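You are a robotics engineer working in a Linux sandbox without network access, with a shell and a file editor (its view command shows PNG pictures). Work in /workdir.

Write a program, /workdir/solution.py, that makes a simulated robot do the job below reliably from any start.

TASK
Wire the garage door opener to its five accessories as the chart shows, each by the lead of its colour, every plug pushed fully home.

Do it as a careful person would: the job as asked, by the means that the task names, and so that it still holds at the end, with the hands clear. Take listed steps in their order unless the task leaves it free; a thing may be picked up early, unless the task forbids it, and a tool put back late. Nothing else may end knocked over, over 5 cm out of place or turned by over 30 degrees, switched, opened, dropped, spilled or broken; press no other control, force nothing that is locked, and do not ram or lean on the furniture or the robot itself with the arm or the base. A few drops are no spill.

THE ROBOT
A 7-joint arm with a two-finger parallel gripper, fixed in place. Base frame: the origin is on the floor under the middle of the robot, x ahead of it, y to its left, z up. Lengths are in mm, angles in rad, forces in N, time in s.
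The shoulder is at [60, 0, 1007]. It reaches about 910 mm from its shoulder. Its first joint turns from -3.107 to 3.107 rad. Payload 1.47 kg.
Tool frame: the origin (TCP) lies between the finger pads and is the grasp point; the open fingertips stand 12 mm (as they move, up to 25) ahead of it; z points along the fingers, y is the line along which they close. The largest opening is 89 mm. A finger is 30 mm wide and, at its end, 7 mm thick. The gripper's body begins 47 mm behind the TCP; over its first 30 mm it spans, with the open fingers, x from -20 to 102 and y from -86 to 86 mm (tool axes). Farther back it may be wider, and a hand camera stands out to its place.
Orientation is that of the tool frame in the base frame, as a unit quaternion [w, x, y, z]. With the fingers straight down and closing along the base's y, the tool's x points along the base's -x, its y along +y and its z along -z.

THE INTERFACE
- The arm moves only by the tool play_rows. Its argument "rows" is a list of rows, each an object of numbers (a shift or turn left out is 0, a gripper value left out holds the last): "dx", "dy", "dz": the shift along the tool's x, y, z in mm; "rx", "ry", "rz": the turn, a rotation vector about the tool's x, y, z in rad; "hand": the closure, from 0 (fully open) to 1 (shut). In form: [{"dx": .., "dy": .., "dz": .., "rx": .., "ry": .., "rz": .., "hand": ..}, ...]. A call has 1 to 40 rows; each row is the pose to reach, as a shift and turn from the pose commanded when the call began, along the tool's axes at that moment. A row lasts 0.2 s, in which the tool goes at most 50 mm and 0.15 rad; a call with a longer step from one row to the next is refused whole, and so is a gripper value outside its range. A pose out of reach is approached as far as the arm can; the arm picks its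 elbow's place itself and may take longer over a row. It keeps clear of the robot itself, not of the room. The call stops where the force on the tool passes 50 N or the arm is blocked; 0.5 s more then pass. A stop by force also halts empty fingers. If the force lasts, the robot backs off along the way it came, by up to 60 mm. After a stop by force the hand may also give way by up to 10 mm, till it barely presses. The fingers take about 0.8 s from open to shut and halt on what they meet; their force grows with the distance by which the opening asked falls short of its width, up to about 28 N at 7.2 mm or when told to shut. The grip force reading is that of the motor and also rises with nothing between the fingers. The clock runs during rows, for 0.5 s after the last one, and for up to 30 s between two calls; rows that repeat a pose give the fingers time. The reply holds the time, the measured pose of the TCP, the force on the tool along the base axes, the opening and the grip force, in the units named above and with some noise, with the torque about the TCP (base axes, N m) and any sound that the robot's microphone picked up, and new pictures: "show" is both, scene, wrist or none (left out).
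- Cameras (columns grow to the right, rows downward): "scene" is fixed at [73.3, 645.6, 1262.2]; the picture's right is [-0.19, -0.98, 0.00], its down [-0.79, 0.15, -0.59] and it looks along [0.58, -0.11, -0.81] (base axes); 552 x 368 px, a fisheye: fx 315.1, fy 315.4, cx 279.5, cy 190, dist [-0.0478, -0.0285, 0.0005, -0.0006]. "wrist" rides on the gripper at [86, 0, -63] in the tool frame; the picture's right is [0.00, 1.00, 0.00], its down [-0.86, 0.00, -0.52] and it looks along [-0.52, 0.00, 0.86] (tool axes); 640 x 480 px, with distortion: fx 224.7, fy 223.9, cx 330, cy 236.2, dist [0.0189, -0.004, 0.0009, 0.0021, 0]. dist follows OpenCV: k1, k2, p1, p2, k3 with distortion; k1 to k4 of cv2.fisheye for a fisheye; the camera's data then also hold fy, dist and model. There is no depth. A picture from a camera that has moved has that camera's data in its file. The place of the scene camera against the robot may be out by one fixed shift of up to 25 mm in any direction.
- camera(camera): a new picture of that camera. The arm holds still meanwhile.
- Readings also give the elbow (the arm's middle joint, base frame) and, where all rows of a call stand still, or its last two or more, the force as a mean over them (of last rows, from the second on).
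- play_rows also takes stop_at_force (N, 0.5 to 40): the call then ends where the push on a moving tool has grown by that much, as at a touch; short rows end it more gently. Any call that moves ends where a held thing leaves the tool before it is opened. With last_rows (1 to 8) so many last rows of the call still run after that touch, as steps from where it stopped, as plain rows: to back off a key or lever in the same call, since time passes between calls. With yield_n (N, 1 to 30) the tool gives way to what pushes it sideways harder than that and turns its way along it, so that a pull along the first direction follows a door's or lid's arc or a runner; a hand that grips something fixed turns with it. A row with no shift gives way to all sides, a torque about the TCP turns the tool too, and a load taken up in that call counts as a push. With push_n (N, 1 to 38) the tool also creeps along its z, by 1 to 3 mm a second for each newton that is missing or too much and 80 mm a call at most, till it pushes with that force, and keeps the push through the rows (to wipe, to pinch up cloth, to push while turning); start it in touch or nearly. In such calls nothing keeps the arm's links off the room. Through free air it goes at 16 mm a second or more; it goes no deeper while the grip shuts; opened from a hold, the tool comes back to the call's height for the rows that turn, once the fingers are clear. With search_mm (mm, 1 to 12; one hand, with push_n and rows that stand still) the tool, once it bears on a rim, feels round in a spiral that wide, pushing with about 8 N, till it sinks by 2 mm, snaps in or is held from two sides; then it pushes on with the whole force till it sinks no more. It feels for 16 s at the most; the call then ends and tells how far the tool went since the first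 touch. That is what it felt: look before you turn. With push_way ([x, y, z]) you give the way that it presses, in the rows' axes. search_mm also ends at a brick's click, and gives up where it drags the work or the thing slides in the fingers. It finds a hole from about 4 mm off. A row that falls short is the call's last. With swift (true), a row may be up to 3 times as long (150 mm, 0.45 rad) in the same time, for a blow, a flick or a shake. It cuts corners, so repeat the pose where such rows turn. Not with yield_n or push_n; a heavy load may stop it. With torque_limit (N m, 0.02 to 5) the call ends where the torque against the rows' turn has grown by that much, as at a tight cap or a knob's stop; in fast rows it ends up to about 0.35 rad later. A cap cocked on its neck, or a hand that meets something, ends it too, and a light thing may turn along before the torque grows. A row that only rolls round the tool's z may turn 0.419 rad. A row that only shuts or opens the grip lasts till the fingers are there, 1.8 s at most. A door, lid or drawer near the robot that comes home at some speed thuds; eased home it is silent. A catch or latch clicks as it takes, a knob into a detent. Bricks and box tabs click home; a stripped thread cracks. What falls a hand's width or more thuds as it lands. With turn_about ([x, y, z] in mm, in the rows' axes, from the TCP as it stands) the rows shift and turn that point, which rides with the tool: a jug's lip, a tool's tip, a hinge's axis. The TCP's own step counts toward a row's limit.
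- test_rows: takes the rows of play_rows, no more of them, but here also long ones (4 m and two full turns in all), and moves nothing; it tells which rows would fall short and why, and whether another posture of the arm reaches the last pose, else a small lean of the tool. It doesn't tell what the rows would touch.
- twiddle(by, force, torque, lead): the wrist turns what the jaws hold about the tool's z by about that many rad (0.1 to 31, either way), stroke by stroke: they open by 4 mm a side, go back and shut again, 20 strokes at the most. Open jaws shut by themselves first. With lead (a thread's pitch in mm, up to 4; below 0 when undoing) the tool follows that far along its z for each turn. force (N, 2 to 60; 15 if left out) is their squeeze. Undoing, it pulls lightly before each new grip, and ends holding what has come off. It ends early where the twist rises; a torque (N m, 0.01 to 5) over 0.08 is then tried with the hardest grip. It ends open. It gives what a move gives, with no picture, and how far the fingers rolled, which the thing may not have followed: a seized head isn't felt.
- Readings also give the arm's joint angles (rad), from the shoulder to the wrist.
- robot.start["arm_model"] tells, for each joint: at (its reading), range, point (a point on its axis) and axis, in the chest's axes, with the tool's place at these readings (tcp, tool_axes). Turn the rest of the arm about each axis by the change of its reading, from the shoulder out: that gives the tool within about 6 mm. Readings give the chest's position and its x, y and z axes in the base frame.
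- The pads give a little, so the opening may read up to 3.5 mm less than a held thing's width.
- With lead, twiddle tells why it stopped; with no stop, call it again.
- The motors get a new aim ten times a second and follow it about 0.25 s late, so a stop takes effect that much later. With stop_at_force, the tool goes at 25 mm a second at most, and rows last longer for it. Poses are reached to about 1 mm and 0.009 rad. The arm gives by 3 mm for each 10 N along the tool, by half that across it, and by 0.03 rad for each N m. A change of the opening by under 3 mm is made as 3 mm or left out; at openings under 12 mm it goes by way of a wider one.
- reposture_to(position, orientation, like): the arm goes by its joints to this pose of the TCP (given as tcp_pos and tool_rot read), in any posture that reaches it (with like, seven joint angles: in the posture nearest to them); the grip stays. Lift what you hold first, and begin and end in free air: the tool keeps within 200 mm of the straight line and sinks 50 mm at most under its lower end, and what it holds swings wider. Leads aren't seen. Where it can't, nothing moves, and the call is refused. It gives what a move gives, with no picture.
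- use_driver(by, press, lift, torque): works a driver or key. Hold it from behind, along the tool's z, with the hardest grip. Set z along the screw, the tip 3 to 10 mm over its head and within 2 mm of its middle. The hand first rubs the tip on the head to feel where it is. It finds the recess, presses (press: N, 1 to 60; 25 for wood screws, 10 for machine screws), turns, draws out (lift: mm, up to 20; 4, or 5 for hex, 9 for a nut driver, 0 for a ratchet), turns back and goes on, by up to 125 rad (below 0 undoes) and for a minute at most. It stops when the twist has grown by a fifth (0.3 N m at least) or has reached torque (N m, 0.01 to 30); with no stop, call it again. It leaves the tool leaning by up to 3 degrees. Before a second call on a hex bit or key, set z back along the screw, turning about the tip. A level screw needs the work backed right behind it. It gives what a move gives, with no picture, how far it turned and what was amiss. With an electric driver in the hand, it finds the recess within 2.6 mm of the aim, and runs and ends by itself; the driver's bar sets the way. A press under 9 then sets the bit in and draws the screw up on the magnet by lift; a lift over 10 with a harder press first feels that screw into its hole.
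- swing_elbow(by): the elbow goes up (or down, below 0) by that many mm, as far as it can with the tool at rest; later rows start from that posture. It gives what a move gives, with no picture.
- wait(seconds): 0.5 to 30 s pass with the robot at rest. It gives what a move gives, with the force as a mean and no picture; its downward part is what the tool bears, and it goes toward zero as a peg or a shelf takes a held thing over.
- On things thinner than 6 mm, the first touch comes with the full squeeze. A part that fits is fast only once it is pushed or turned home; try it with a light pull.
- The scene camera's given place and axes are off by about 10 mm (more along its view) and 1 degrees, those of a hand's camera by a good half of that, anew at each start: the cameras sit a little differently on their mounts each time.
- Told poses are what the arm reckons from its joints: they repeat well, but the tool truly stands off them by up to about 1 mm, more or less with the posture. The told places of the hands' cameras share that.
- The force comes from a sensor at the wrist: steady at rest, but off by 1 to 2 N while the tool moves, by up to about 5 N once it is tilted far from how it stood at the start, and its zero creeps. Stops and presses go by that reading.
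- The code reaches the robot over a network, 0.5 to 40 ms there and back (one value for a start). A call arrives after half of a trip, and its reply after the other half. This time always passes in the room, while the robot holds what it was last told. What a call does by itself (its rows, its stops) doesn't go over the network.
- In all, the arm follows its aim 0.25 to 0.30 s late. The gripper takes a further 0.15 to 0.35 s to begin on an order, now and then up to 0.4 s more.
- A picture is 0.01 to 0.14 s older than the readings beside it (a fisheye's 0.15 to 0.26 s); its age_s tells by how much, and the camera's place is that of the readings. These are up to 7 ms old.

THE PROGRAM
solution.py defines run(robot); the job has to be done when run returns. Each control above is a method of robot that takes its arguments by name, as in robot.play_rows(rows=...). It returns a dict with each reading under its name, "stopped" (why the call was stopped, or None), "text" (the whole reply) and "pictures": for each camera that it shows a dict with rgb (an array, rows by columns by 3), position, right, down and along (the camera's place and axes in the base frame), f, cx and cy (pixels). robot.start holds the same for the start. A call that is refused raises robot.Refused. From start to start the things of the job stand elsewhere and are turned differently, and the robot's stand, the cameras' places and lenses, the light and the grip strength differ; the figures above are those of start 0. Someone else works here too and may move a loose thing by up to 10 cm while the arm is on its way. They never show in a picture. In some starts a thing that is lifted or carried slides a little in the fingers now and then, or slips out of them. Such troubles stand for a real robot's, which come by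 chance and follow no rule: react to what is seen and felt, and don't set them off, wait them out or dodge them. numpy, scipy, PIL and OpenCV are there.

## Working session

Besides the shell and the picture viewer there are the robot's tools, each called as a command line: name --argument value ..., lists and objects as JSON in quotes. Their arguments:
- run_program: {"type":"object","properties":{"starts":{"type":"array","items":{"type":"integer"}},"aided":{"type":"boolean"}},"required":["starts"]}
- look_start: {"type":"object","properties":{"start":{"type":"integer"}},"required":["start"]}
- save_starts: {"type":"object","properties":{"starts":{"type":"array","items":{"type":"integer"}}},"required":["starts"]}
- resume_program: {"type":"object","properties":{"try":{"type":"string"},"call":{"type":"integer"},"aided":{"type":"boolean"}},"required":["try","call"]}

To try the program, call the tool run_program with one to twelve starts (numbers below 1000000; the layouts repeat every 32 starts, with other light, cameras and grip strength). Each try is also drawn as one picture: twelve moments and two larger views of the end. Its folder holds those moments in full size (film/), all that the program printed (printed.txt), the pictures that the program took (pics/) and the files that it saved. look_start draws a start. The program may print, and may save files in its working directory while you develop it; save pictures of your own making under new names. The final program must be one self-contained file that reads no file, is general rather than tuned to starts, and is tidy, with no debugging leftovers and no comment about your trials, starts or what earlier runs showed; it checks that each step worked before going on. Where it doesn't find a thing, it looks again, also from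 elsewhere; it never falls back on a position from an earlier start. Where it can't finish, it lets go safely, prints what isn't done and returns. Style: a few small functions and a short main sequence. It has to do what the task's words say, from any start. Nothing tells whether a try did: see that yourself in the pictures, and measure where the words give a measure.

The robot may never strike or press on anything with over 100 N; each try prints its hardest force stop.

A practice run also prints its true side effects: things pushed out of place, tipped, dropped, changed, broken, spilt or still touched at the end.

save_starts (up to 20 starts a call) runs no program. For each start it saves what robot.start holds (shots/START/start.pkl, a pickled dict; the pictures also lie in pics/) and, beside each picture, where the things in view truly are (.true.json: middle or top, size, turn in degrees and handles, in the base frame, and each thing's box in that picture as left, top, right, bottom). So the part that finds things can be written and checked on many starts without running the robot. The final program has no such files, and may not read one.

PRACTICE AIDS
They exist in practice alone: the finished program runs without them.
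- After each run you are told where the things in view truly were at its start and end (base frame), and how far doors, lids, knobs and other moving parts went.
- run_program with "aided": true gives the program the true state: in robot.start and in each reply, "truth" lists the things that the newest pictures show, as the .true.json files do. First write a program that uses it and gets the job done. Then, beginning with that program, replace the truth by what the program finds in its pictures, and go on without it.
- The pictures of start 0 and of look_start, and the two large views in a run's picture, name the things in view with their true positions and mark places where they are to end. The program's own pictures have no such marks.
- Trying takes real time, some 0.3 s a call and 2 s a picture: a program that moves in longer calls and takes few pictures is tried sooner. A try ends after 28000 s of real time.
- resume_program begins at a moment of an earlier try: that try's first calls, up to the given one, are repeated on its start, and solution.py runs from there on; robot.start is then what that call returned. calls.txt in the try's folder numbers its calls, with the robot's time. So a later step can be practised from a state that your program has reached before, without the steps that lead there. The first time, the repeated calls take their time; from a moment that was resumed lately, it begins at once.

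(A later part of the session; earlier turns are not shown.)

```bash
cd /workdir && sed -n 1,400p solution.py
```

```text
"""Wire the garage door opener to its five accessories, using the hand camera and the force sensor.

The robot finds the row of sockets and calibrates its camera on them, parts leads that are hooked into each other,
pushes plug after plug in till it snaps home, and at last looks at every socket again.
"""
import itertools

import cv2
import numpy as np
from scipy.optimize import least_squares, minimize
from scipy.spatial.transform import Rotation

UP = np.array([0.0, 0.0, 1.0])

# The equipment, in mm. Sockets lie in one row; their places count leftward from port 3.
BENCH_HEIGHT = 740.0  # a first guess for the search; it is measured afterwards
SOCKET_HEIGHT = 50.0
SOCKETS = {  # name: place, width and height of the opening
    "port 1": (90, 4.5, 4.5), "port 2": (45, 13, 9), "port 3": (0, 13, 9),
    "port 4": (-45, 6.5, 6.5), "port 5": (-90, 4.5, 4.5),
    "beam sender": (300, 4.5, 4.5), "wall control": (200, 13, 9), "entry keypad": (-190, 13, 9),
    "backup battery": (-287, 6.5, 6.5), "beam receiver": (-378, 4.5, 4.5),
}
CHART = {
    "yellow": ("port 1", "beam sender"), "blue": ("port 2", "entry keypad"),
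    "white": ("port 3", "wall control"), "red": ("port 4", "backup battery"),
    "green": ("port 5", "beam receiver"),
}
LANES = {  # the places between which a lead's second plug waits, so that no other cable comes to hang over it
    "yellow": (225, 260), "white": (90, 160), "blue": (-8, 8), "red": (-245, -80), "green": (-343, -323),
}
ORDER = [  # a socket that comes up again has its lead's lane checked once more
    "beam receiver", "backup battery", "wall control", "port 2", "beam receiver", "port 4",
    "wall control", "entry keypad", "beam sender", "port 3", "port 1", "port 5",
]
HOME, LOOSE = "home", "not pushed home"  # the states of a plug in a socket
COLOURS = {name: colour for colour, names in CHART.items() for name in names}
TIP = {"yellow": 12.0, "blue": 11.0, "white": 11.0, "red": 8.0, "green": 12.0}  # the length that enters a socket
HUES = {  # log(red / green) and log(blue / green), less those of the wood
    "wood": (0.02, 0.0), "yellow": (-0.03, -0.52), "blue": (-0.5, 0.78), "white": (-0.18, 0.3),
    "red": (0.65, 0.3), "green": (-0.65, 0.0),
}
BODY, THICK, SLEEVE = 28.0, 15.0, 10.5  # a plug's body: its length, its width and height; its cable sleeve's width

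# The hand.
TILT = 0.26  # the fingers lean toward the plug's tip, which keeps the hand off the devices
OPENING = 24.0  # narrow, so that no cable gets in beside a plug
GRIP_BACK = 12.0  # from the middle of a plug's body to the TCP
STANDOFF = 42.0  # from a plug's body to the front, where the socket shows beyond the plug
CLEAR = 150.0  # a height for the TCP above all cables and devices
CAMERA = np.array([86.0, 0.0, -63.0])  # in the tool frame
FINGER_EDGE = np.array([-15.0, 0.0, 24.5])  # the fingertips' leading edge, likewise


def pose_of(reply):
    return np.array(reply["tcp_pos"], float), Rotation.from_quat(np.roll(reply["tool_rot"], -1)).as_matrix()


def axes(yaw):
    """The level directions ahead and to the left for this heading."""
    return np.array([np.cos(yaw), np.sin(yaw), 0.0]), np.array([-np.sin(yaw), np.cos(yaw), 0.0])


def turn(vector):
    return Rotation.from_rotvec(vector).as_matrix()


def attitude(yaw, tilt=0.0):
    """Fingers down and leaning ahead by tilt, camera behind them."""
    ahead, left = axes(yaw)
    return np.column_stack([-ahead, left, -UP]) @ turn([0, -tilt, 0])


def wrap(angle):
    return (angle + np.pi) % (2 * np.pi) - np.pi


# ---- Moving the arm ----

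class Kinematics:
    """The arm's model, used to pick postures from which a whole sequence of poses can be reached."""

    def __init__(self, start):
        model, chest = start["arm_model"], np.array(start["chest position"])
        self.zero, self.limits = np.array(model["at"]), np.array(model["range"])
        self.points, self.axes = np.array(model["point"]) + chest, np.array(model["axis"])
        self.tcp, self.tool = np.array(model["tcp"]) + chest, np.array(model["tool_axes"]).T

    def forward(self, joints):
        rotation, shift, directions, points = np.eye(3), np.zeros(3), [], []
        for axis, point, step in zip(self.axes, self.points, turn(self.axes * (joints - self.zero)[:, None])):
            directions.append(rotation @ axis)
            points.append(rotation @ point + shift)
            shift, rotation = shift + rotation @ (point - step @ point), rotation @ step
        tcp = rotation @ self.tcp + shift
        return tcp, rotation @ self.tool, np.c_[np.cross(directions, tcp - points) / 300, directions].T

    def solve(self, position, rotation, joints):
        for _ in range(40):
            tcp, tool, jacobian = self.forward(joints)
            error = np.r_[(position - tcp) / 300, Rotation.from_matrix(rotation @ tool.T).as_rotvec()]
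            if np.linalg.norm(error) < 0.003:
                return joints
            step = jacobian.T @ np.linalg.solve(jacobian @ jacobian.T + 1e-3 * np.eye(6), error)
            joints = joints + step * min(1, 0.3 / abs(step).max())
        return None

    def nearer(self, position, radius):
        """The position, drawn in to this distance from the arm's upright axis."""
        outward = (position - self.points[0]) * [1, 1, 0]
        return position - outward * max(0, 1 - radius / np.linalg.norm(outward))

    def strain(self, joints, poses):
        """How awkward it is to go through the poses from these joints: 0 is ideal, 10 and more impossible."""
        course, here = [joints], self.forward(joints)[:2]
        for pose in poses:
            for between in interpolate(here, pose, 50, 0.2):
                course.append(self.solve(*between, course[-1]))
                if course[-1] is None:
                    return 100.0
            here = pose
        course = np.array(course)
        room = min((course - self.limits[:, 0]).min(), (self.limits[:, 1] - course).min(), course[:, 3].min() - 0.5)
        swing = abs(course[:, 2]).max()
        return 30 * max(0.3 - room, 0) + swing + 10 * (room < 0 or swing > 1.5)

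    def posture(self, poses):
        """The least strain for the poses, and the joints at the first pose that give it."""
        position, rotation = poses[0]
        bearing = np.arctan2(*(position - self.points[0])[1::-1])
        wrist = bearing - np.arctan2(-rotation[0, 1], rotation[1, 1]) - np.pi
        options, flip = [(100.0, None)], np.array([0, 0.3, 0, -0.5, np.pi, -1.2, np.pi])
        for swing in (0, -0.4, 0.4, -0.7, 0.7, -1.0, 1.0, -1.3, 1.3):
            seed = [bearing + swing, 0.35 + 0.3 * swing ** 2, -swing, 2.0, 0.8 * swing, 0.6, wrist - 0.5 * swing]
            for flipped in (0, 1):
                joints = self.solve(position, rotation, seed + flipped * flip)
                if joints is not None:
                    options.append((self.strain(wrap(joints), poses[1:]) + 0.5 * flipped, wrap(joints)))
        return min(options, key=lambda option: option[0])


def interpolate(begin, end, step, angle):
    """Evenly spaced poses after begin, up to end."""
    shift, spin = end[0] - begin[0], Rotation.from_matrix(begin[1].T @ end[1]).as_rotvec()
    count = int(max(1, np.ceil(np.linalg.norm(shift) / step), np.ceil(np.linalg.norm(spin) / angle)))
    return [(begin[0] + shift * i / count, begin[1] @ turn(spin * i / count)) for i in range(1, count + 1)]


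def raised(pose, height):
    return np.r_[pose[0][:2], max(pose[0][2], height)], pose[1]


class Arm:
    """Moves in the base frame. Keeps the last reply, the measured pose and the commanded one (aim)."""

    def __init__(self, robot):
        self.robot, self.kinematics, self.sounds = robot, Kinematics(robot.start), []
        self.read(robot.start, resync=True)

    def read(self, reply, resync=False):
        self.reply, (self.position, self.rotation) = reply, pose_of(reply)
        self.force = np.array(reply.get("mean force", reply["contact_force"]), float)
        self.joints, self.width = np.array(reply["joint angles"]), reply["gripper_width"]
        self.stopped = reply["stopped"] is not None or "out of reach" in reply["text"]
        self.sounds += [sound for sound in ("snap", "pop") if sound in str(reply.get("heard"))]
        if resync or self.stopped:
            self.aim = self.position, self.rotation

    def move(self, position=None, rotation=None, via=(), opening=None, step=45.0, rest=0, **options):
        """Go straight to a pose, by way of the poses in via; step is the distance per row, rest the rows at the end."""
        goal = self.aim[0] if position is None else position, self.aim[1] if rotation is None else rotation
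        corners = [self.aim, *via, goal]
        poses = [pose for pair in zip(corners, corners[1:]) for pose in interpolate(*pair, step, 0.13)] + [goal] * rest
        hand = {} if opening is None else {"hand": float(1 - opening / 88.0)}
        while poses:
            batch, poses, (origin, frame) = poses[:40], poses[40:], self.aim
            rows = [np.r_[frame.T @ (p - origin), Rotation.from_matrix(frame.T @ r).as_rotvec()] for p, r in batch]
            rows = [dict(zip(("dx", "dy", "dz", "rx", "ry", "rz"), row.tolist()), **hand) for row in rows]
            self.aim = batch[-1]
            self.read(self.robot.play_rows(rows=rows, **options))
            if self.stopped:
                return False
        return True

    def settle(self, position, rotation):
        """Go to a pose in free air, and take out what error remains."""
        self.move(position, rotation, step=15, rest=1)
        for _ in range(2):
            error, twist = position - self.position, rotation @ self.rotation.T
            if np.linalg.norm(error) > 0.3 or Rotation.from_matrix(twist).magnitude() > 0.008:
                self.move(self.aim[0] + error, twist @ self.aim[1], rest=1)
                self.aim = self.aim if np.linalg.norm(error) < 1 else (position, rotation)

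    def prepare(self, poses, clear):
        """Go to the first pose, in a posture that also reaches the others; clear is a height above all things."""
        position, rotation = poses[0]
        above = raised(poses[0], clear)
        present = self.kinematics.strain(self.joints, [raised(self.aim, clear), above, *poses])
        for radius in (500, 430):
            high = self.kinematics.nearer(raised(above, clear + 110)[0], radius)
            strain, joints = self.kinematics.posture([(high, rotation), above, *poses])
            if present < min(strain + (0.5 if poses[1:] else 4), 10):
                return self.move(position, rotation, via=[raised(self.aim, clear), above])
            if strain >= 10:
                return False
            self.move(self.kinematics.nearer(np.r_[self.aim[0][:2], high[2]], radius), via=[raised(self.aim, clear)])
            if self.reposture(high, rotation, joints):
                return self.move(position, rotation, via=[above])
            present = np.inf
        return False

    def reposture(self, position, rotation, joints, splits=2):
        """Change to these joints; where the robot finds no way, go there in halves."""
        quaternion = np.roll(Rotation.from_matrix(rotation).as_quat(), 1)
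        try:
            self.read(self.robot.reposture_to(position=position.tolist(), orientation=quaternion.tolist(),
                                              like=joints.tolist()), resync=True)
            return not self.stopped
        except self.robot.Refused:
            middle, spot = (self.joints + joints) / 2, (self.position + position) / 2 + 40 * UP
            return bool(splits) and self.reposture(spot, self.kinematics.forward(middle)[1], middle, splits - 1) \
                and self.reposture(position, rotation, joints, splits - 1)

    def look(self, mount):
        self.move(rest=0, show="wrist")
        return View(self.reply, mount)


# ---- Pictures ----

class View:
    """A picture of the hand camera, with the pose it was taken from."""

    def __init__(self, reply, mount):
        data = reply["pictures"]["wrist"]
        self.rgb = data["rgb"].astype(np.float32)
        self.grey = np.log(self.rgb.mean(2) + 10)
        self.lens = data["f"], data["fy"], data["cx"], data["cy"], *data["dist"]
        self.tcp, self.tool = pose_of(reply)
        self.told = self.tcp + self.tool @ CAMERA, np.column_stack([data["right"], data["down"], data["along"]])
        self.correct(mount)

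    def correct(self, mount):
        """Apply the shift and turn by which the camera really sits off its told place."""
        position, rotation = self.told
        self.position, self.rotation = position + rotation @ mount[:3], rotation @ turn(mount[3:])

    def project(self, points):
        fx, fy, cx, cy, k1, k2, p1, p2, k3 = self.lens
        local = (points - self.position) @ self.rotation
        x, y = (local[..., i] / np.maximum(local[..., 2], 1e-3) for i in (0, 1))
        r2 = np.minimum(x * x + y * y, 5.0)
        gain = 1 + r2 * (k1 + r2 * (k2 + r2 * k3))
        return np.stack([cx + fx * (x * gain + 2 * p1 * x * y + p2 * (r2 + 2 * x * x)),
                         cy + fy * (y * gain + 2 * p2 * x * y + p1 * (r2 + 2 * y * y))], -1)

    def sample(self, image, points):
        """The image's values at a 2-D array of points in the room; 0 outside the picture."""
        pixels = self.project(points).astype(np.float32)
        return cv2.remap(image, pixels[..., 0], pixels[..., 1], cv2.INTER_LINEAR)


def grid(centre, down, across, height, width, step):
    """Points on a plane around centre, as a 2-D array."""
    rows, columns = (np.arange(-round(size / step / 2), round(size / step / 2) + 1) * step for size in (height, width))
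    return centre + rows[:, None, None] * down + columns[:, None] * across


def correlate(image, pattern, floor):
    """Normalised correlation that fades where the image has less contrast than floor."""
    pattern = np.float32((pattern - pattern.mean()) / pattern.std() / pattern.size)
    box = np.full_like(pattern, 1 / pattern.size)
    fit, mean, power = (cv2.matchTemplate(a, b, cv2.TM_CCORR)
                        for a, b in ((image, pattern), (image, box), (image ** 2, box)))
    return fit / np.sqrt(np.maximum(power - mean ** 2, 0) + floor ** 2)


# ---- Finding the sockets ----

def find_opener(view, step=2.5):
    """The best match for the opener's front (pale strip and number tags on a dark face): score, port 3, heading."""
    grey = cv2.GaussianBlur(view.grey, (0, 0), 0.8)
    heights = BENCH_HEIGHT + SOCKET_HEIGHT + np.array([-26, -9, 9, 21, 35, 46])
    places = np.arange(-117.5, 118, step)
    strip = abs(places) < 112.5
    tags = strip & (abs((places + 22.5) % 45 - 22.5) < 10)
    pattern = np.array([0 * strip, strip, strip, tags, tags, 0 * strip], float)
    depths, sides = np.arange(350, 850, step), np.arange(-550, 550, step)
    best = (-1.0, None, None)
    for yaw in np.radians(np.arange(-45, 91, 2.5)):
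        ahead, left = axes(yaw)
        points = depths[:, None, None, None] * ahead + heights[:, None, None] * UP + sides[:, None] * left
        score = correlate(view.sample(grey, points.reshape(-1, len(sides), 3)), pattern, 0.15)[::len(heights)]
        i, j = np.unravel_index(score.argmax(), score.shape)
        if score[i, j] > best[0]:
            port = depths[i] * ahead + sides[j + len(places) // 2] * left + (BENCH_HEIGHT + SOCKET_HEIGHT) * UP
            best = (score[i, j], port, yaw)
    return best


def find_hole(view, name, guess, yaw, reach, margin=4.5, step=0.25):
    """The middle of a socket's dark opening on the plane of the fronts, within reach of guess; or None."""
    _, width, height = SOCKETS[name]
    _, left = axes(yaw)
    shape = grid(np.zeros(2), np.array([1.0, 0]), np.array([0, 1.0]), height + 2 * margin, width + 2 * margin, step)
    inside = np.linalg.norm(shape / [height / 2, width / 2], ord=2 if width == height else np.inf, axis=-1) < 1
    pattern = -cv2.GaussianBlur(np.float32(inside), (0, 0), 0.6 / step)
    points = grid(guess, UP, left, height + 2 * (margin + reach), width + 2 * (margin + reach), step)
    patch = np.exp(view.sample(view.grey, points))
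    score = correlate(patch / np.percentile(patch, 70), pattern, 0.03)
    i, j = np.unravel_index(score.argmax(), score.shape)
    if score[i, j] < 0.75 or not (0 < i < score.shape[0] - 1 and 0 < j < score.shape[1] - 1):
        return None
    hole = patch[i:i + len(pattern), j:j + pattern.shape[1]]
    dark = np.clip((0.85 - hole / np.median(hole[~inside])) / 0.3, 0, 1)
    dark *= cv2.dilate(np.uint8(inside), np.ones((11, 11)))
    if not dark.any():
        return None
    return np.average(points[i:i + len(pattern), j:j + pattern.shape[1]].reshape(-1, 3), 0, dark.ravel())


class Bench:
    """The row of sockets and the camera's true mount, fitted together to all sightings of the sockets."""

    def __init__(self, port, yaw):
        self.first = np.r_[np.zeros(6), port, yaw, [place for place, _, _ in SOCKETS.values()]]
        self.doubt = np.r_[5, 5, 10, [0.01] * 3, [20] * 3, 0.1, [0.05] * 5, [0.5] * 5]
        self.sightings = []
        self.adopt(self.first)

    def adopt(self, values):
        self.values, self.mount, self.origin, self.yaw = values, values[:6], values[6:9], values[9]
        self.ahead, self.left = axes(self.yaw)
        self.sockets = dict(zip(SOCKETS, self.origin + values[10:, None] * self.left))
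        self.level = self.origin[2] - SOCKET_HEIGHT

    def feel(self, level):
        """Take the bench's height from a touch, which tells it better than the pictures do."""
        self.first[8], self.doubt[8] = level + SOCKET_HEIGHT, 0.05
        self.fit()

    def point(self, back, place, height):
        """So far back from the fronts, left of port 3 and above the bench."""
        return self.origin - back * self.ahead + place * self.left + (height - SOCKET_HEIGHT) * UP

    def locate(self, point):
        """The reverse of point."""
        return (point - self.origin + SOCKET_HEIGHT * UP) @ np.array([-self.ahead, self.left, UP]).T

    def sight(self, view, reach):
        view.correct(self.mount)
        near = [name for name, socket in self.sockets.items() if np.linalg.norm(socket - view.position) < 380]
        holes = {name: find_hole(view, name, self.sockets[name], self.yaw, reach) for name in near}
        self.sightings += [(view, name, view.project(hole)) for name, hole in holes.items() if hole is not None]

    def misfit(self, values):
        self.adopt(values)
        for view in {view for view, _, _ in self.sightings}:
            view.correct(self.mount)
        errors = [view.project(self.sockets[name]) - pixel for view, name, pixel in self.sightings]
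        return np.r_[np.ravel(errors) / 0.5, (values - self.first) / self.doubt]

    def fit(self):
        """Returns the typical error in pixels."""
        result = least_squares(self.misfit, self.values, loss="soft_l1", x_scale=self.doubt)
        return np.median(abs(self.misfit(result.x)[:-len(self.first)])) * 0.5 if self.sightings else np.inf


def survey(arm):
    """Find the row of devices and calibrate the camera on its sockets."""
    view = View(arm.reply, np.zeros(6))
    for bearing in (0.6, 0.2, 1.1, -0.3, 0.8, 0.4):
        score, port, yaw = find_opener(view)
        bench = calibrate(arm, Bench(port, yaw)) if score > 0.68 else None
        if bench:
            return bench
        arm.prepare([(350 * axes(bearing)[0] + 1060 * UP, attitude(bearing - 0.3, 0.2))], clear=1060)
        view = arm.look(np.zeros(6))
    return None


def calibrate(arm, bench):
    """Look at the sockets from several sides; returns the fitted bench, or None if they don't fit."""
    views, stations = [], [(120, 0, 150, 0, 0.45), (100, 180, 130, 0.55, 0.4), (100, 230, 130, -0.2, 0.15),
                           (90, 60, 120, -0.7, 0.5), (100, -230, 130, -0.45, 0.45)]
    for back, place, height, yaw, tilt in stations:
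        pose = bench.point(back, place, height), attitude(bench.yaw + yaw, tilt)
        arm.prepare([pose], clear=bench.level + CLEAR if views else 1000)
        views.append(arm.look(bench.mount))
        bench.sight(views[-1], 16)
        if len(bench.sightings) < 3:
            return None
        bench.fit()
    bench.sightings = []
    for view in views:
        bench.sight(view, 3)
    return bench if bench.fit() < 0.4 and {name for _, name, _ in bench.sightings} == set(SOCKETS) else None


# ---- Finding plugs and cables ----
```

```bash
cd /workdir && sed -n 400,800p solution.py
```

```text
# ---- Finding plugs and cables ----

def paint(view, bench):
    """For each colour, how surely each pixel shows it (0 to 1); colours are judged against the bench's wood."""
    light = np.log(cv2.GaussianBlur(view.rgb, (0, 0), 0.7) + 4)
    spots = grid(bench.point(130, bench.locate(view.position)[1], 0), bench.ahead, bench.left, 220, 400, 4)
    wood = view.sample(light, spots).reshape(-1, 3)
    light -= np.median(wood[wood[:, 1] > 0], 0)
    hue = light[..., [0, 2]] - light[..., 1:2]
    distance = np.array([np.linalg.norm(hue - np.float32(value), axis=-1) for value in HUES.values()])
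    share = np.exp((distance.min(0) - distance) / 0.05)
    shares = dict(zip(HUES, share / share.sum(0)))
    shares["white"] *= 1 - cv2.dilate(shares["blue"], np.ones((3, 3)))  # blue blurred with wood looks white
    return shares


class Plug:
    """A plug on the bench: the middle of its body, the heading of its tip, and how well it matched."""

    def __init__(self, colour, centre, yaw, score=0.0):
        self.colour, self.centre, self.yaw, self.score = colour, centre, wrap(yaw), score
        self.ahead, self.left = axes(yaw)

    def points(self, local):
        """Points given along the plug, to its left and above its middle."""
        return self.centre + local @ np.array([self.ahead, self.left, UP])

    def distance(self, other):
        return np.linalg.norm(self.centre - other.centre)


def seated_plug(bench, name):
    return Plug(COLOURS[name], bench.sockets[name] - BODY / 2 * bench.ahead, bench.yaw)


def outside(view, plug):
    """A mask of the picture that is 0 on and round a plug, and 1 elsewhere."""
    box = np.array([(x, y, z) for x in (-BODY, BODY) for y in (-10, 10) for z in (-8, 9)])
    hull = cv2.convexHull(view.project(plug.points(box)).round().astype(np.int32))
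    return cv2.fillConvexPoly(np.ones_like(view.grey), hull, 0)


def strip(begin, end, sides, height):
    """Points in a plug's own frame, in lines along it."""
    return np.array([[(x, y, height) for y in sides] for x in np.arange(begin, end + 0.1, 2.0)])


def outline(colour):
    """Probes around a plug's middle: on the plug, and beside it."""
    nose = TIP[colour] * (colour == "white")  # a white plug's metal tip looks like the plug itself
    on = strip(-12, 12, (-5.5, -2, 2, 5.5), 7.5), strip(-26, -16, (-1.5, 1.5), 2), strip(16, 12 + nose, (-3, 3), 3)
    beside = (strip(-14, 14, (-9.5, 9.5), 0), strip(-26, -16, (-7.5, 7.5), 0),
              strip(16 + nose, 20 + nose, (-6, -3, 0, 3, 6), 0))
    return [np.concatenate([part.reshape(-1, 3) for part in parts]) for parts in (on, beside)]


def refine(view, own, evidence, plug):
    """The best fit near a plug's pose. Of a probe beside it, either the upper or the lower end is in view."""
    on, beside = outline(plug.colour)
    beside = beside + np.array([UP, -UP])[:, None] * THICK / 2

    def moved(change):
        return Plug(plug.colour, plug.centre + np.r_[change[:2], 0], plug.yaw + change[2] / 20)

    def misfit(change):
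        trial = moved(change)
        spill = view.sample(own, trial.points(beside)).min(0).mean()
        return 1.5 * spill - view.sample(evidence, trial.points(on[None])).mean()

    fit = minimize(misfit, np.zeros(3), method="Nelder-Mead",
                   options=dict(initial_simplex=np.r_[np.zeros((1, 3)), 2 * np.eye(3)], xatol=0.05, fatol=1e-3))
    plug = moved(fit.x)
    cord, beyond = (view.sample(own, plug.points(strip(x, x + 10, np.arange(-9, 10, 1.5), -2))).max(1).mean()
                    for x in (-42, 32))
    plug.score = -0.8 * fit.fun + 0.2 * (cord - beyond)
    return plug


def template(colour, yaw, step, half):
    """A plug seen from above, on a grid: positive on it and negative beside it."""
    pattern = np.zeros((2 * half + 1,) * 2, np.float32)
    for local, weight in zip(outline(colour), (0.5, -0.5)):
        spots = Plug(colour, np.zeros(3), yaw).points(local * (1.1 if weight < 0 else 1))[:, :2]
        cells = np.clip(np.round(spots / step).astype(int) + half, 0, 2 * half)
        np.add.at(pattern, tuple(cells.T), weight / len(local))
    return pattern


def find_plugs(view, shares, colour, bench, around, reach):
    """The loose plugs of a colour within reach of a point, best match first."""
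    evidence, step, half = shares[colour] - shares["wood"], 2.0, 16
    points = grid(np.r_[around[:2], bench.level + 11], *axes(0), *[2 * (reach + half * step)] * 2, step)
    plan, yaws = view.sample(evidence, points), np.radians(np.arange(0, 360, 10))
    scores = np.array([cv2.matchTemplate(plan, template(colour, yaw, step, half), cv2.TM_CCORR) for yaw in yaws])
    points = points[half:-half, half:-half]
    best = scores.max(0) * ((bench.origin - points) @ bench.ahead > 3)
    plugs = []
    while best.max() > 0.35 and len(plugs) < 4:
        i, j = np.unravel_index(best.argmax(), best.shape)
        centre, yaw = np.r_[points[i, j, :2], bench.level + THICK / 2], yaws[scores[:, i, j].argmax()]
        plug = max((refine(view, shares[colour], evidence, Plug(colour, centre, yaw + flip)) for flip in (0, np.pi)),
                   key=lambda plug: plug.score + 0.03 * plug.ahead @ bench.ahead)
        offsets = points - plug.centre
        best[i, j] = best[(abs(offsets @ plug.ahead) < 36) & (abs(offsets @ plug.left) < 13)] = 0
        if 6 < bench.locate(plug.centre)[0] < 300 and all(plug.distance(other) > 13 for other in plugs):
            plugs.append(plug)
    return sorted(plugs, key=lambda plug: -plug.score)


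def trace(view, shares, plug):
    """Poses along a plug's cable, 6 mm apart and each heading toward the plug. The cable may pass under others."""
    evidence = 0.6 * shares[plug.colour] ** 0.3 + 0.4 * (1 - shares["wood"])
    bends = np.array(list(itertools.product(np.linspace(-0.4, 0.4, 9), np.linspace(-0.5, 0.5, 5))))
    arcs = bends[:, :1] + bends[:, 1:] * 0.2 * np.arange(12)
    course = [Plug(plug.colour, plug.points(np.array([-22, 0, -3.5])), plug.yaw)]
    while len(course) < 45:
        yaws = course[-1].yaw + arcs
        rays = course[-1].centre - 2 * np.cumsum(np.stack([np.cos(yaws), np.sin(yaws), 0 * yaws], -1), 1)
        fit = view.sample(evidence, rays).mean(1) - 0.1 * abs(bends).sum(1)
        if fit.max() < 0.25:
            break
        course.append(Plug(plug.colour, rays[fit.argmax(), 2], yaws[fit.argmax(), 2]))
    return course


def centre_line(view, shares, plug):
    """Points 1 mm apart, from the front of a plug's body along its cable."""
    body = plug.centre + np.outer(range(14, -22, -1), plug.ahead)
    return np.concatenate([body] + [spot.centre - np.outer(range(6), spot.ahead) for spot in trace(view, shares, plug)])


def covered(view, own, other):
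    """How far along one centre line the picture first shows the other's colour; infinite if it nowhere does.

    Thin cables blur with the bench, so both colours are taken from the cables themselves, near by.
    """
    apart = np.linalg.norm(own[:, None] - other, axis=-1)
    tints = [view.sample(view.rgb, line[None])[0] for line in (own, other)]
    weights = [np.exp(-np.linalg.norm(own[:, None] - line, axis=-1) / 8) * (apart.min(axis) > 5) + 1e-12
               for line, axis in ((own, 1), (other, 0))]
    mine, theirs = (weight @ tint / weight.sum(1, keepdims=True) for weight, tint in zip(weights, tints))
    hidden = (apart.min(1) < 3) & (((tints[0] - mine) * (theirs - mine)).sum(1) > 0.6 * ((theirs - mine) ** 2).sum(1))
    return hidden.argmax() if hidden.any() else np.inf


# ---- Gripping and carrying ----

def hand_corners(opening):
    """The corners of the fingertips and of the gripper's body, in the tool frame."""
    return (np.array([(x, side * (opening / 2 + 7), 24.5) for x in (-15, 15) for side in (-1, 1)]),
            np.array([(x, side * (opening / 2 + 45), -47) for x in (-20, 102) for side in (-1, 1)]))


def finger_drop(rotation):
    """How far the fingertips stand below the TCP."""
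    return -(hand_corners(OPENING)[0] @ rotation[2]).min()


class Grip:
    """The fingers at both sides of a thing on the bench, their tips just off it, the TCP this far behind its middle.

    Fingers that come down with a skew turn the thing in line with them as they shut.
    """

    def __init__(self, bench, thing, tilt, skew=0.0, behind=GRIP_BACK):
        self.bench, self.tilt, self.skew = bench, tilt, skew
        self.rotation, self.opening = attitude(thing.yaw + skew, tilt), OPENING + 35 * abs(np.sin(skew))
        spot = thing.centre - behind * axes(thing.yaw + skew)[0]
        self.position = np.r_[spot[:2], bench.level + finger_drop(self.rotation) + 1]
        self.pose = self.position, self.rotation

    def clears_devices(self, shift=0):
        fingers, body = (self.bench.locate(self.position + shift + corners @ self.rotation.T)[:, 0]
                         for corners in hand_corners(self.opening))
        return fingers.min() > 12 and body.min() > 6

    def clutter(self, sights, depth, shift=0):
        """The area that all sights show as cable in the fingers' way, down to a depth below the TCP."""
        half, down = self.opening / 2, np.arange(-30, depth + 1, 3.0)
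        across, sides = np.arange(-17, 18, 2.0), np.arange(-half - 9, half + 10, 2.0)
        local = np.stack(np.meshgrid(across, sides, down, indexing="ij"), -1).reshape(1, -1, 3)
        points, under = self.position + shift + local @ self.rotation.T, abs(local[..., 1]) > half - 2
        taken = [view.sample(others, points) + under * view.sample(own, points) for view, others, own in sights]
        return (np.min(taken, 0) > 0.5).reshape(-1, len(down)).any(1).sum() * 4.0


def obstacles(view, shares, plug):
    """Where a picture shows cables other than the plug's own, and where it shows its own cable."""
    masks = {colour: shares[colour] * (outside(view, plug) if colour in ("white", plug.colour) else 1) for colour in CHART}
    own = masks.pop(plug.colour)
    return view, sum(masks.values()), own


def choose_entry(sights, plug, grip):
    """The shift from the grip to the nearest place where the fingers can come down beside other cables."""
    sights = [obstacles(*sight, plug) for sight in sights]
    shifts = [x * plug.ahead + y * plug.left for x in range(-80, 61, 10) for y in (0, -25, 25, -40, 40, -55, 55)]

    def cost(shift):
        return (max(grip.clutter(sights, 15, shift) - 12, 0) + 0.3 * np.linalg.norm(shift)
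                + 15 * (abs(shift @ plug.left) > 1) + 10 * shift.any())
    return min((shift for shift in shifts if not shift.any() or grip.clears_devices(shift)), key=cost)


def clear_spot(sight, bench, plug, lane):
    """Where to lay a plug down: in the lane, near by and away from cables."""
    view, others, own = obstacles(*sight, plug)
    spots = [Plug(plug.colour, bench.point(back, place, THICK / 2), bench.yaw)
             for back in range(90, 151, 10) for place in np.linspace(lane[0] + 5, lane[1] - 5, 9)]

    def cost(spot):
        footprint = spot.points(strip(-44, 32, np.arange(-26, 27, 2.0), -2))
        return 4 * view.sample(others + 0.5 * own, footprint).sum() + 0.5 * spot.distance(plug)
    return min(spots, key=cost)


def touch_down(arm, position):
    """Come down at a grip's position till the fingertips touch; returns the height of what they touched."""
    axis = arm.aim[1][:, 2]
    if arm.move(position + 8 * UP, via=[(position - 65 * axis, arm.aim[1])], step=10, stop_at_force=6):
        arm.move(position - 6 * UP, step=1.5, stop_at_force=3)
    touched = arm.position[2] - finger_drop(arm.rotation)
    arm.settle(np.r_[position[:2], arm.position[2] + 1], arm.aim[1])
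    return touched


def take(arm, bench, plug, grip, entry):
    """Shut the fingers on a plug, pushing cables aside on the way from the entry. Tells whether they hold it."""
    position, rotation = grip.pose
    arm.move(position + entry - 90 * rotation[:, 2], rotation, opening=grip.opening)
    if abs(entry @ plug.left) > 1:
        over = position + (THICK + 1) * UP
        arm.move(over + entry, via=[(position + entry - 65 * rotation[:, 2], rotation)], step=10, stop_at_force=6)
        arm.move(position, via=[(over, rotation)], step=5, stop_at_force=5)
    else:
        touched = touch_down(arm, position + entry)
        if touched - bench.level > 8:
            return False
        if entry.any():
            arm.move(np.r_[position[:2], arm.aim[0][2]], step=5, stop_at_force=6)
    arm.move(opening=0, rest=1)
    if arm.width > THICK + 1.2:  # a cable lies beside the plug: grip above it
        arm.move(opening=grip.opening + 4, rest=1)
        arm.move(np.r_[arm.aim[0][:2], position[2] + 5.5], rest=1)
        arm.move(opening=0, rest=1)
    return abs(arm.width - THICK) < 1.2


def let_go(arm, bench):
    """Open and rise clear. A cable that catches on a finger is given slack, so that it can slip off."""
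    arm.move(opening=max(OPENING, arm.width + 6), rest=1)
    for limit in (5, 5, 10, 20, 40):
        away = arm.aim[0] - 60 * arm.aim[1][:, 2], arm.aim[1]
        arm.move(*raised(away, bench.level + 200), via=[away], step=20, stop_at_force=limit)
        if arm.reply["stopped"] is None:
            break
        if np.linalg.norm(arm.force) > 1.5:
            arm.move(arm.position + 35 * arm.force / np.linalg.norm(arm.force), step=10, stop_at_force=5)


def route(bench, start, held, target, tilt, height):
    """Poses that carry a held plug up to a height, across and down to the target."""
    rotation = attitude(target.yaw, tilt)
    end = target.centre - rotation @ held
    top = bench.level + height - (rotation @ held)[2]
    lifted = np.r_[start[0][:2], top] - max(0, 75 - bench.locate(start[0])[0]) * bench.ahead
    return [(lifted, start[1]), (np.r_[end[:2], top], rotation), (end, rotation)]


def carry(arm, poses):
    """Tells whether the plug got there, unhindered and still in the fingers."""
    *via, end = poses
    return arm.move(*end, via=via, step=15, stop_at_force=8) and abs(arm.width - THICK) < 2


def lay_down(arm, bench, held, spot, tilt, height):
    """Carry the held plug over a spot, lower it till it bears on something, and let go."""
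    above = Plug(spot.colour, spot.centre + 12 * UP, spot.yaw)
    carry(arm, route(bench, arm.aim, held, above, tilt, height))
    if arm.width > 3:
        floor = bench.level + finger_drop(arm.rotation) + 1
        arm.move(np.r_[arm.aim[0][:2], floor], step=3, stop_at_force=3)
    let_go(arm, bench)


def tug(arm, bench, sight, plug, lane):
    """Draw a plug that is hard to grip into the open by its cable. Tells whether the fingers got the cable."""
    sights, options = [obstacles(*sight, plug)], []
    for index, spot in list(enumerate(trace(*sight, plug)))[3:29]:
        for skew in (0, -0.5, 0.5, np.pi, np.pi - 0.5, np.pi + 0.5):
            grip = Grip(bench, spot, 0.0, skew, behind=0)
            if grip.clears_devices():
                awkward = 4 * abs(index - 7) + 30 * abs(np.sin(skew)) + 20 * abs(wrap(spot.yaw + skew - bench.yaw))
                options.append((grip.clutter(sights, 24) + awkward, grip))
    for _, grip in sorted(options, key=lambda option: option[0])[:24:3]:
        position, rotation = grip.pose
        back, place, height = bench.locate(position)
        back, place = np.clip(back, 110, 170), place + np.clip(np.clip(place, *lane) - place, -70, 70)
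        poses = [(position + 20 * UP, rotation), (bench.point(back, place, height + 20), attitude(bench.yaw)),
                 (bench.point(back + 55, place, height + 6), attitude(bench.yaw))]
        if arm.prepare([(position + 100 * UP, rotation), grip.pose, *poses], bench.level + CLEAR):
            arm.move(opening=grip.opening)
            touch_down(arm, position)
            arm.move(opening=0, rest=1)
            holding = 1 < arm.width < 7
            if holding:
                arm.move(*poses[-1], via=poses[:-1], step=8, stop_at_force=5)
            let_go(arm, bench)
            return holding
    return False


# ---- Pushing a plug home ----

class Mating:
    """Pushes a plug into a socket by feel; held is the middle of the plug's body in the tool frame."""

    def __init__(self, arm, bench, socket, held, gap):
        self.arm, self.socket, self.held = arm, socket, held
        self.frame, self.rotation = np.array([bench.ahead, bench.left, UP]), arm.aim[1]
        self.tare, self.mark = arm.force, len(arm.sounds)
        arm.settle(socket - (gap + BODY / 2) * bench.ahead - self.rotation @ held, self.rotation)
        self.lag = arm.aim[0] - arm.position

    @property
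    def gap(self):
        """From the plug's body to the front, as long as the plug doesn't slide in the fingers."""
        return (self.socket - self.arm.position - self.arm.rotation @ self.held) @ self.frame[0] - BODY / 2

    @property
    def offset(self):
        """From the plug's middle to the socket's axis."""
        return np.linalg.norm(self.frame[1:] @ (self.socket - self.arm.position - self.arm.rotation @ self.held))

    @property
    def push(self):
        """The force on the plug: ahead, to the left and up."""
        return self.frame @ (self.tare - self.arm.force)

    @property
    def snapped(self):
        return self.arm.sounds[self.mark:][-1:] == ["snap"]

    def shift(self, ahead, left=0.0, up=0.0):
        self.arm.move(self.arm.aim[0] + [ahead, left, up] @ self.frame, step=1.5, rest=2)

    def advance(self, force, gap, past_snap=False):
        """Go in till the plug snaps or this force or gap is reached. Side loads would jam it, so they go first."""
        waited = False
        for _ in range(30):
            ahead, *aside = self.push
            if self.snapped and not past_snap or ahead > force or self.gap < gap:
                break
            waited = ahead > 8 and np.linalg.norm(aside) > 2.5 and not waited
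            self.shift(0 if waited else 5 if ahead < 2 else 2.5, *np.clip(aside, -5, 5) * -0.3)

    def ease(self):
        self.arm.move(self.arm.position + self.lag, self.rotation, step=3, rest=2)

    def search(self):
        """Feel for the hole from its rim, then set the tool straight again about the plug's front."""
        self.ease()
        self.arm.move(rest=2, push_n=10, search_mm=6, push_way=(self.rotation.T @ self.frame[0]).tolist())
        self.arm.aim = self.arm.position, self.arm.rotation
        front = self.held + self.rotation.T @ self.frame[0] * BODY / 2
        self.arm.move(self.arm.position + (self.arm.rotation - self.rotation) @ front, self.rotation, rest=2)

    def caught(self):
        """Whether the tip is in the hole: it then resists a shift to either side."""
        self.ease()
        self.shift(0, 2.5)
        left = self.push[1]
        self.shift(0, -5)
        right = self.push[1]
        self.shift(0, 2.5)
        return left - right > 2.2

    def finish(self):
        """A plug snaps a little short of home, so push on firmly; then take the load off. Tells whether it snapped."""
        if self.snapped:
            self.advance(np.clip(self.push[0] + 4, 22, 36), min(self.gap - 1, -3), past_snap=True)
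        self.ease()
        return self.snapped


def press_pose(bench, socket):
    """The pose that has the fingertips' leading edge a little behind a plug that sits loosely in this socket."""
    rotation = attitude(bench.yaw, TILT)
    return socket - (BODY + 15) * bench.ahead - 2 * UP - rotation @ FINGER_EDGE, rotation


def press(arm, bench, socket):
    """Push a plug that sits in its socket home from behind, with the fingers round its sleeve. Returns its state."""
    position, rotation = press_pose(bench, socket)
    held = FINGER_EDGE + rotation.T @ (BODY / 2 * bench.ahead + 2 * UP)
    if not any(arm.move(position, rotation, opening=OPENING, step=10, stop_at_force=6) for _ in range(2)):
        return LOOSE
    arm.move(opening=SLEEVE, rest=2)
    mating = Mating(arm, bench, socket, held, 15)
    mating.advance(39, -3)
    firm, gap = mating.push[0] > 20, mating.gap
```

```bash
cd /workdir && sed -n 800,1140p solution.py
```

```text
    firm, gap = mating.push[0] > 20, mating.gap
    return HOME if mating.finish() or firm and gap < 0.3 else LOOSE


def rear_rise(view, bench, centre):
    """How much higher than expected the lower rear edge of a held plug shows against the bright bench."""
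    rises, sides = np.arange(14, -12, -0.25), np.linspace(3.5, 6, 6)
    column = centre - BODY / 2 * bench.ahead + (rises[:, None, None] - THICK / 2) * UP
    left, right = (np.median(view.sample(view.grey, column + side * sides[:, None] * bench.left), 1)
                   for side in (1, -1))
    light = np.minimum(left, right)
    bright = (light > np.median(light[:14]) + 0.35) & (rises < 12)
    return rises[bright.argmax()] - 2.8 if bright.any() else 0.0


def level_plug(arm, bench, view, held):
    """Tilt the tool if the held plug points down. Returns its middle in the tool frame; None if it sits badly."""
    centre = arm.aim[0] + arm.aim[1] @ held
    rise = rear_rise(view, bench, view.tcp + view.tool @ held)
    if rise > 2.5:
        pitch = min(0.05 * rise, 0.4)
        held, rotation = held + arm.aim[1].T @ UP * pitch * BODY / 2, arm.aim[1] @ turn([0, -pitch, 0])
        arm.move(centre - rotation @ held, rotation, step=10, rest=2, stop_at_force=8)
    return None if rise < -6 or arm.stopped else held


def insert(arm, bench, name, held):
    """Push the plug that is held before a socket into it. Returns its state there, or None if it didn't go in."""
    socket, tip = bench.sockets[name], TIP[COLOURS[name]]
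    view = arm.look(bench.mount)
    hole = find_hole(view, name, socket, bench.yaw, 3)
    if hole is not None:
        socket = socket + (hole - socket) @ bench.left * bench.left
    held = level_plug(arm, bench, view, held)
    if held is None:
        return None
    mating = Mating(arm, bench, socket, held, tip + 3)
    mating.advance(11, tip - 3)
    mating.advance(2, 6)
    if not mating.snapped and mating.push[0] < 1.5:  # it has met nothing, so it has slid back in the fingers
        return None
    if not mating.snapped and mating.gap > tip - 3:
        mating.search()
        if not mating.snapped and (mating.offset > 3.5 or mating.gap > tip - 2 and not mating.caught()):
            return None
    mating.advance(36, -3)
    snapped = mating.finish()
    if snapped and mating.gap < 1.7:
        return HOME
    if not snapped and not mating.caught():
        return None
    arm.move(opening=OPENING, rest=1)  # out of the grip, a cocked plug comes straight
    state = press(arm, bench, socket)
    return HOME if snapped else state


# ---- Picking plugs up ----

def look_down(arm, bench, back, place):
    """A sight of the bench from above: the view and its colours."""
    position = arm.kinematics.nearer(bench.point(back, place, 220), 600)
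    arm.prepare([(position, attitude(bench.yaw, -0.15))], bench.level + CLEAR)
    view = arm.look(bench.mount)
    return view, paint(view, bench)


def feel_bench(arm, bench):
    """Touch the bench where it is bare, to learn its height."""
    view, shares = look_down(arm, bench, 120, 0)
    spots = [Plug(None, bench.point(back, place, 0), bench.yaw)
             for back in range(80, 201, 20) for place in range(-120, 161, 20)]
    footprint = strip(-40, 30, range(-34, 35, 2), 0)
    spot = max(spots, key=lambda spot: view.sample(shares["wood"], spot.points(footprint)).sum())
    grip = Grip(bench, spot, TILT)
    if arm.prepare([raised(grip.pose, bench.level + 100), grip.pose], bench.level + CLEAR):
        for _ in range(2):
            bench.feel(touch_down(arm, Grip(bench, spot, TILT).position))
        arm.move(*raised(arm.aim, bench.level + CLEAR))


def overview(arm, bench, colour, filled, shuffle):
    """Look from place after place till all loose plugs of a colour show. Returns the best sight and its plugs."""
    seated = [seated_plug(bench, name) for name in CHART[colour] if name in filled]
    middle, count, found = np.mean([SOCKETS[name][0] for name in CHART[colour]]), 2 - len(seated), []
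    for back, side in np.roll([(60, 0), (170, 0), (100, 170), (100, -170), (200, 90), (200, -90)], shuffle, 0):
        view, shares = look_down(arm, bench, back, middle + side)
        for plug in seated:
            shares[colour] *= outside(view, plug)
        plugs = find_plugs(view, shares, colour, bench, bench.point(back + 60, middle + side, 0), 260)
        found.append(((view, shares), [plug for plug in plugs if plug.score > 0.42][:count]))
        if sum(plug.score > 0.55 for plug in plugs) >= count:
            break
    return max(found, key=lambda option: sum(plug.score for plug in option[1]))


def approach(arm, bench, plug, target, height):
    """Go above a plug in a posture that also reaches the target. Returns the grip that allows it, or None."""
    toward = np.copysign(1, wrap(bench.yaw - plug.yaw))
    for skew, tilt in itertools.product((0, 0.3, 0.6, -0.3), (TILT, 0.4)):
        grip = Grip(bench, plug, tilt, skew * toward)
        above = grip.position + 100 * UP - max(0, 60 - bench.locate(grip.position)[0]) * bench.ahead, grip.rotation
        poses = route(bench, grip.pose, grip.rotation.T @ (plug.centre - grip.position), target, tilt, height)
        poses.append((poses[-1][0] + STANDOFF * bench.ahead, poses[-1][1]))
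        if grip.clears_devices() and arm.prepare([above, grip.pose, *poses], bench.level + CLEAR):
            return grip
    return None


def look_closely(arm, bench, plug):
    """The sight from above a plug, and the plug as it shows there; None if it has gone."""
    view = arm.look(bench.mount)
    shares = paint(view, bench)
    seen = find_plugs(view, shares, plug.colour, bench, plug.centre, 12)
    seen = [near for near in seen if near.ahead @ plug.ahead > 0.95]
    if seen and seen[0].score > min(0.6, plug.score):
        return (view, shares), seen[0]
    own = shares[plug.colour]
    return (view, shares), plug if refine(view, own, own - shares["wood"], plug).score > 0.1 else None


def pick(arm, bench, sight, plug, target, height):
    """Grip a plug for carrying it to the target. Returns its middle in the tool frame and the grip, or None."""
    grip = approach(arm, bench, plug, target, height)
    close, plug = look_closely(arm, bench, plug) if grip else (None, None)
    if plug is None:
        return None
    grip = Grip(bench, plug, grip.tilt, grip.skew)
    entry = choose_entry([sight, close], plug, grip)
    if not take(arm, bench, plug, grip, entry):
        let_go(arm, bench)
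        return None
    held = arm.rotation.T @ (np.r_[plug.centre[:2], bench.level + THICK / 2] - arm.position) * [1, 0, 1]
    if entry.any() and abs(entry @ plug.left) < 1:  # back out from under the cable that the fingers have pushed along
        arm.move(arm.aim[0] + entry + UP, step=5, stop_at_force=6)
    return held, grip


def park(arm, bench, sight, plug, spot, height=35):
    """Carry a plug at this height to a spot and lay it down. Tells whether it could be gripped."""
    hold = pick(arm, bench, sight, plug, spot, height)
    if hold:
        lay_down(arm, bench, hold[0], spot, hold[1].tilt, height)
    return bool(hold)


# ---- Parting hooked leads ----

def find_crossings(arm, bench, colours):
    """For each of two neighbouring leads: its plugs, first the one next to the other lead; and how far from that
    plug it passes under the other lead."""
    place = np.mean([SOCKETS[name][0] for colour in colours for name in CHART[colour]])
    sight = look_down(arm, bench, 120, place)
    seen = [find_plugs(*sight, colour, bench, bench.point(150, place, 0), 260)[:2] for colour in colours]
    leads = [sorted([plug for plug in plugs if plug.score > 0.5], key=lambda plug: side * plug.centre @ bench.left)
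             for plugs, side in zip(seen, (1, -1))]
    if min(map(len, leads)) < 2:
        return leads, (np.inf, np.inf)
    lines = [centre_line(*sight, lead[0]) for lead in leads]
    return leads, (covered(sight[0], *lines), covered(sight[0], *lines[::-1]))


def between(bench, plugs):
    """A spot between a lead's two plugs: ahead of them where there is room, else behind them."""
    middle, ahead = np.mean([(plug.centre, plug.ahead) for plug in plugs], 0)
    centre = middle + 50 * ahead * (1 if bench.locate(middle)[0] > 115 else -1)
    return centre, np.arctan2(ahead[1], ahead[0])


def unhook(arm, bench, colours):
    """Part two leads if each lies on the other: the near plug of each goes in between the other's plugs and back."""
    leads, depths = find_crossings(arm, bench, colours)
    if np.inf in depths:
        return
    hook = leads if depths[0] > depths[1] else leads[::-1]  # first the lead that is on top near the plugs
    outward = [(lead[0], Plug(lead[0].colour, *between(bench, other))) for lead, other in zip(hook, hook[::-1])]
    for expected, spot in outward + [move[::-1] for move in outward]:
        spot = Plug(spot.colour, spot.centre - max(0, 65 - bench.locate(spot.centre)[0]) * bench.ahead, spot.yaw)
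        for _ in range(2):
            sight = look_down(arm, bench, 120, bench.locate(expected.centre)[1])
            plugs = find_plugs(*sight, expected.colour, bench, expected.centre, 36)
            plugs = [plug for plug in plugs if plug.score > 0.42]
            if plugs and park(arm, bench, sight, min(plugs, key=expected.distance), spot, 50):
                break
        else:
            return


# ---- Wiring and checking ----

def connect(arm, bench, sight, plug, name, filled):
    """One attempt to bring a plug home in a socket; if that fails, it is laid down. Tells whether it went in."""
    second = any(socket in filled for socket in CHART[plug.colour])
    height = 110 if second else 75
    target = Plug(plug.colour, bench.sockets[name] - (STANDOFF + BODY / 2) * bench.ahead, bench.yaw)
    hold = pick(arm, bench, sight, plug, target, height)
    if hold is None:
        return False
    held, grip = hold
    poses = route(bench, arm.aim, held, target, grip.tilt, height)
    if abs(grip.skew) < 0.5 and carry(arm, poses):  # more skew than that shifts the plug in the fingers
        state = insert(arm, bench, name, held)
        if state:
            filled[name] = state
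            let_go(arm, bench)
            if state == LOOSE:
                check(arm, bench, name, filled)
            return name in filled
        arm.move(*poses[-1], step=10, stop_at_force=30)
    if arm.width < 3:
        let_go(arm, bench)
    else:
        place = bench.locate(plug.centre)[1]
        lane = LANES[plug.colour] if second else (place - 30, place + 30)
        lay_down(arm, bench, held, clear_spot(sight, bench, plug, lane), grip.tilt, height)
    return False


def fill(arm, bench, name, filled):
    """Plug one end of a lead into a socket, and leave its other end in its lane. filled maps sockets to states.

    Of two loose plugs, the one on the socket's side goes in; a spare that lies before the socket is parked first.
    """
    colour, place, parkings, misses, shuffle = COLOURS[name], SOCKETS[name][0], 0, 0, 0
    lane, side = LANES[colour], np.sign(sum(place - SOCKETS[socket][0] for socket in CHART[colour]))
    for _ in range(12):
        if all(socket in filled for socket in CHART[colour]) or name in filled and parkings > 3:
            return
        sight, plugs = overview(arm, bench, colour, filled, shuffle)
        if not plugs:
            return
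        outward = side * sum(plug.left for plug in plugs)
        plugs.sort(key=lambda plug: -plug.centre @ outward)
        spare = bench.locate(plugs[-1].centre)[1]
        if name in filled and lane[0] - 6 < spare < lane[1] + 6:
            return
        parking = name in filled or len(plugs) == 2 and abs(spare - place) < 36 and parkings < 3
        plug = plugs[-1 if parking else 0]
        parkings += parking
        if misses == 2:
            shuffle += not tug(arm, bench, sight, plug, lane)
            misses = 0
        elif (park(arm, bench, sight, plug, clear_spot(sight, bench, plug, lane)) if parking
              else connect(arm, bench, sight, plug, name, filled)):
            misses = 0
        else:
            misses += 1


def inspect(arm, bench, name):
    """The gap between the front and the body of the plug that shows in a socket; None if there is none."""
    home, position = seated_plug(bench, name), arm.kinematics.nearer(bench.point(45, SOCKETS[name][0], 170), 690)
    arm.prepare([(position, attitude(bench.yaw, 0.1))], bench.level + CLEAR)
    view = arm.look(bench.mount)
    shares = paint(view, bench)
    plug = refine(view, shares[home.colour], shares[home.colour] - shares["wood"], home)
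    gap, aside, _ = bench.locate(plug.centre) - bench.locate(home.centre)
    return gap if plug.score > 0.4 and abs(aside) < 7 and gap < 20 else None


def withdraw(arm, bench, name):
    """Pull a plug out of its socket and lay it down. The grip is low, as such a plug may hang by its tip."""
    sight = look_down(arm, bench, 60, SOCKETS[name][0])
    plug = Plug(COLOURS[name], bench.point(BODY / 2 + 3, SOCKETS[name][0], THICK / 2), bench.yaw)
    grip, spot = Grip(bench, plug, TILT), clear_spot(sight, bench, plug, LANES[plug.colour])
    held, position = grip.rotation.T @ (plug.centre - grip.position), grip.position + (SOCKET_HEIGHT - THICK) * UP
    poses = [(position + shift, grip.rotation) for shift in (90 * UP - 20 * bench.ahead, 0, -STANDOFF * bench.ahead)]
    if arm.prepare(poses + route(bench, poses[-1], held, spot, TILT, 60), bench.level + CLEAR):
        arm.move(*poses[1], opening=OPENING, step=10, stop_at_force=6)
        arm.move(opening=0, rest=1)
        if abs(arm.width - THICK) < 2.5 and arm.move(*poses[2], step=4, stop_at_force=40):
            lay_down(arm, bench, held, spot, TILT, 60)
        else:
            let_go(arm, bench)


def secure(arm, bench, name):
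    """Press the plug in a socket home; if it won't go, take it out again. Returns the state that the pressing left."""
    position, rotation = press_pose(bench, bench.sockets[name])
    poses = [(position + 90 * UP - 20 * bench.ahead, rotation), (position + 15 * bench.ahead, rotation)]
    for _ in range(2):
        if arm.prepare(poses, bench.level + CLEAR):
            arm.move(opening=OPENING)
            state = press(arm, bench, bench.sockets[name])
            let_go(arm, bench)
            if state == HOME:
                return HOME
    withdraw(arm, bench, name)
    return LOOSE


def check(arm, bench, name, filled, doubt=False):
    """Look at a socket, secure its plug if that is doubtful, and bring filled up to date."""
    gap = inspect(arm, bench, name)
    if gap is not None and (doubt or gap > 3.3 or filled.get(name) != HOME):
        filled[name] = secure(arm, bench, name)
        gap = inspect(arm, bench, name)
    if gap is None:
        filled.pop(name, None)


def wire(arm, bench, filled):
    """Part hooked leads, then go through all sockets and check them, till all plugs are home."""
    for neighbours in zip(LANES, list(LANES)[1:]):
        unhook(arm, bench, neighbours)
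    _, (_, depth) = find_crossings(arm, bench, ("yellow", "white"))
    if depth < 130:  # a loose lead that lies close behind the white plug would be carried along with it
        fill(arm, bench, "beam sender", filled)
    for _ in range(4):
        for name in ORDER:
            fill(arm, bench, name, filled)
        popped, arm.sounds = "pop" in arm.sounds, []
        for name in sorted(SOCKETS, key=SOCKETS.get):
            check(arm, bench, name, filled, popped)
        if all(filled.get(name) == HOME for name in SOCKETS) and "pop" not in arm.sounds:
            return


def run(robot):
    arm, bench, filled = Arm(robot), None, {}
    try:
        bench = survey(arm)
        if bench is None:
            print("The opener and its accessories were not found.")
        else:
            arm.move(opening=OPENING)
            feel_bench(arm, bench)
            wire(arm, bench, filled)
    except robot.Refused as refusal:
        print("The robot refused a move:", refusal)
        if bench:
            let_go(arm, bench)
    missing = [f"{name} ({filled.get(name, 'empty')})" for name in SOCKETS if filled.get(name) != HOME]
    print("Not done: " + ", ".join(missing) if missing else "All ten plugs are home.")
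```

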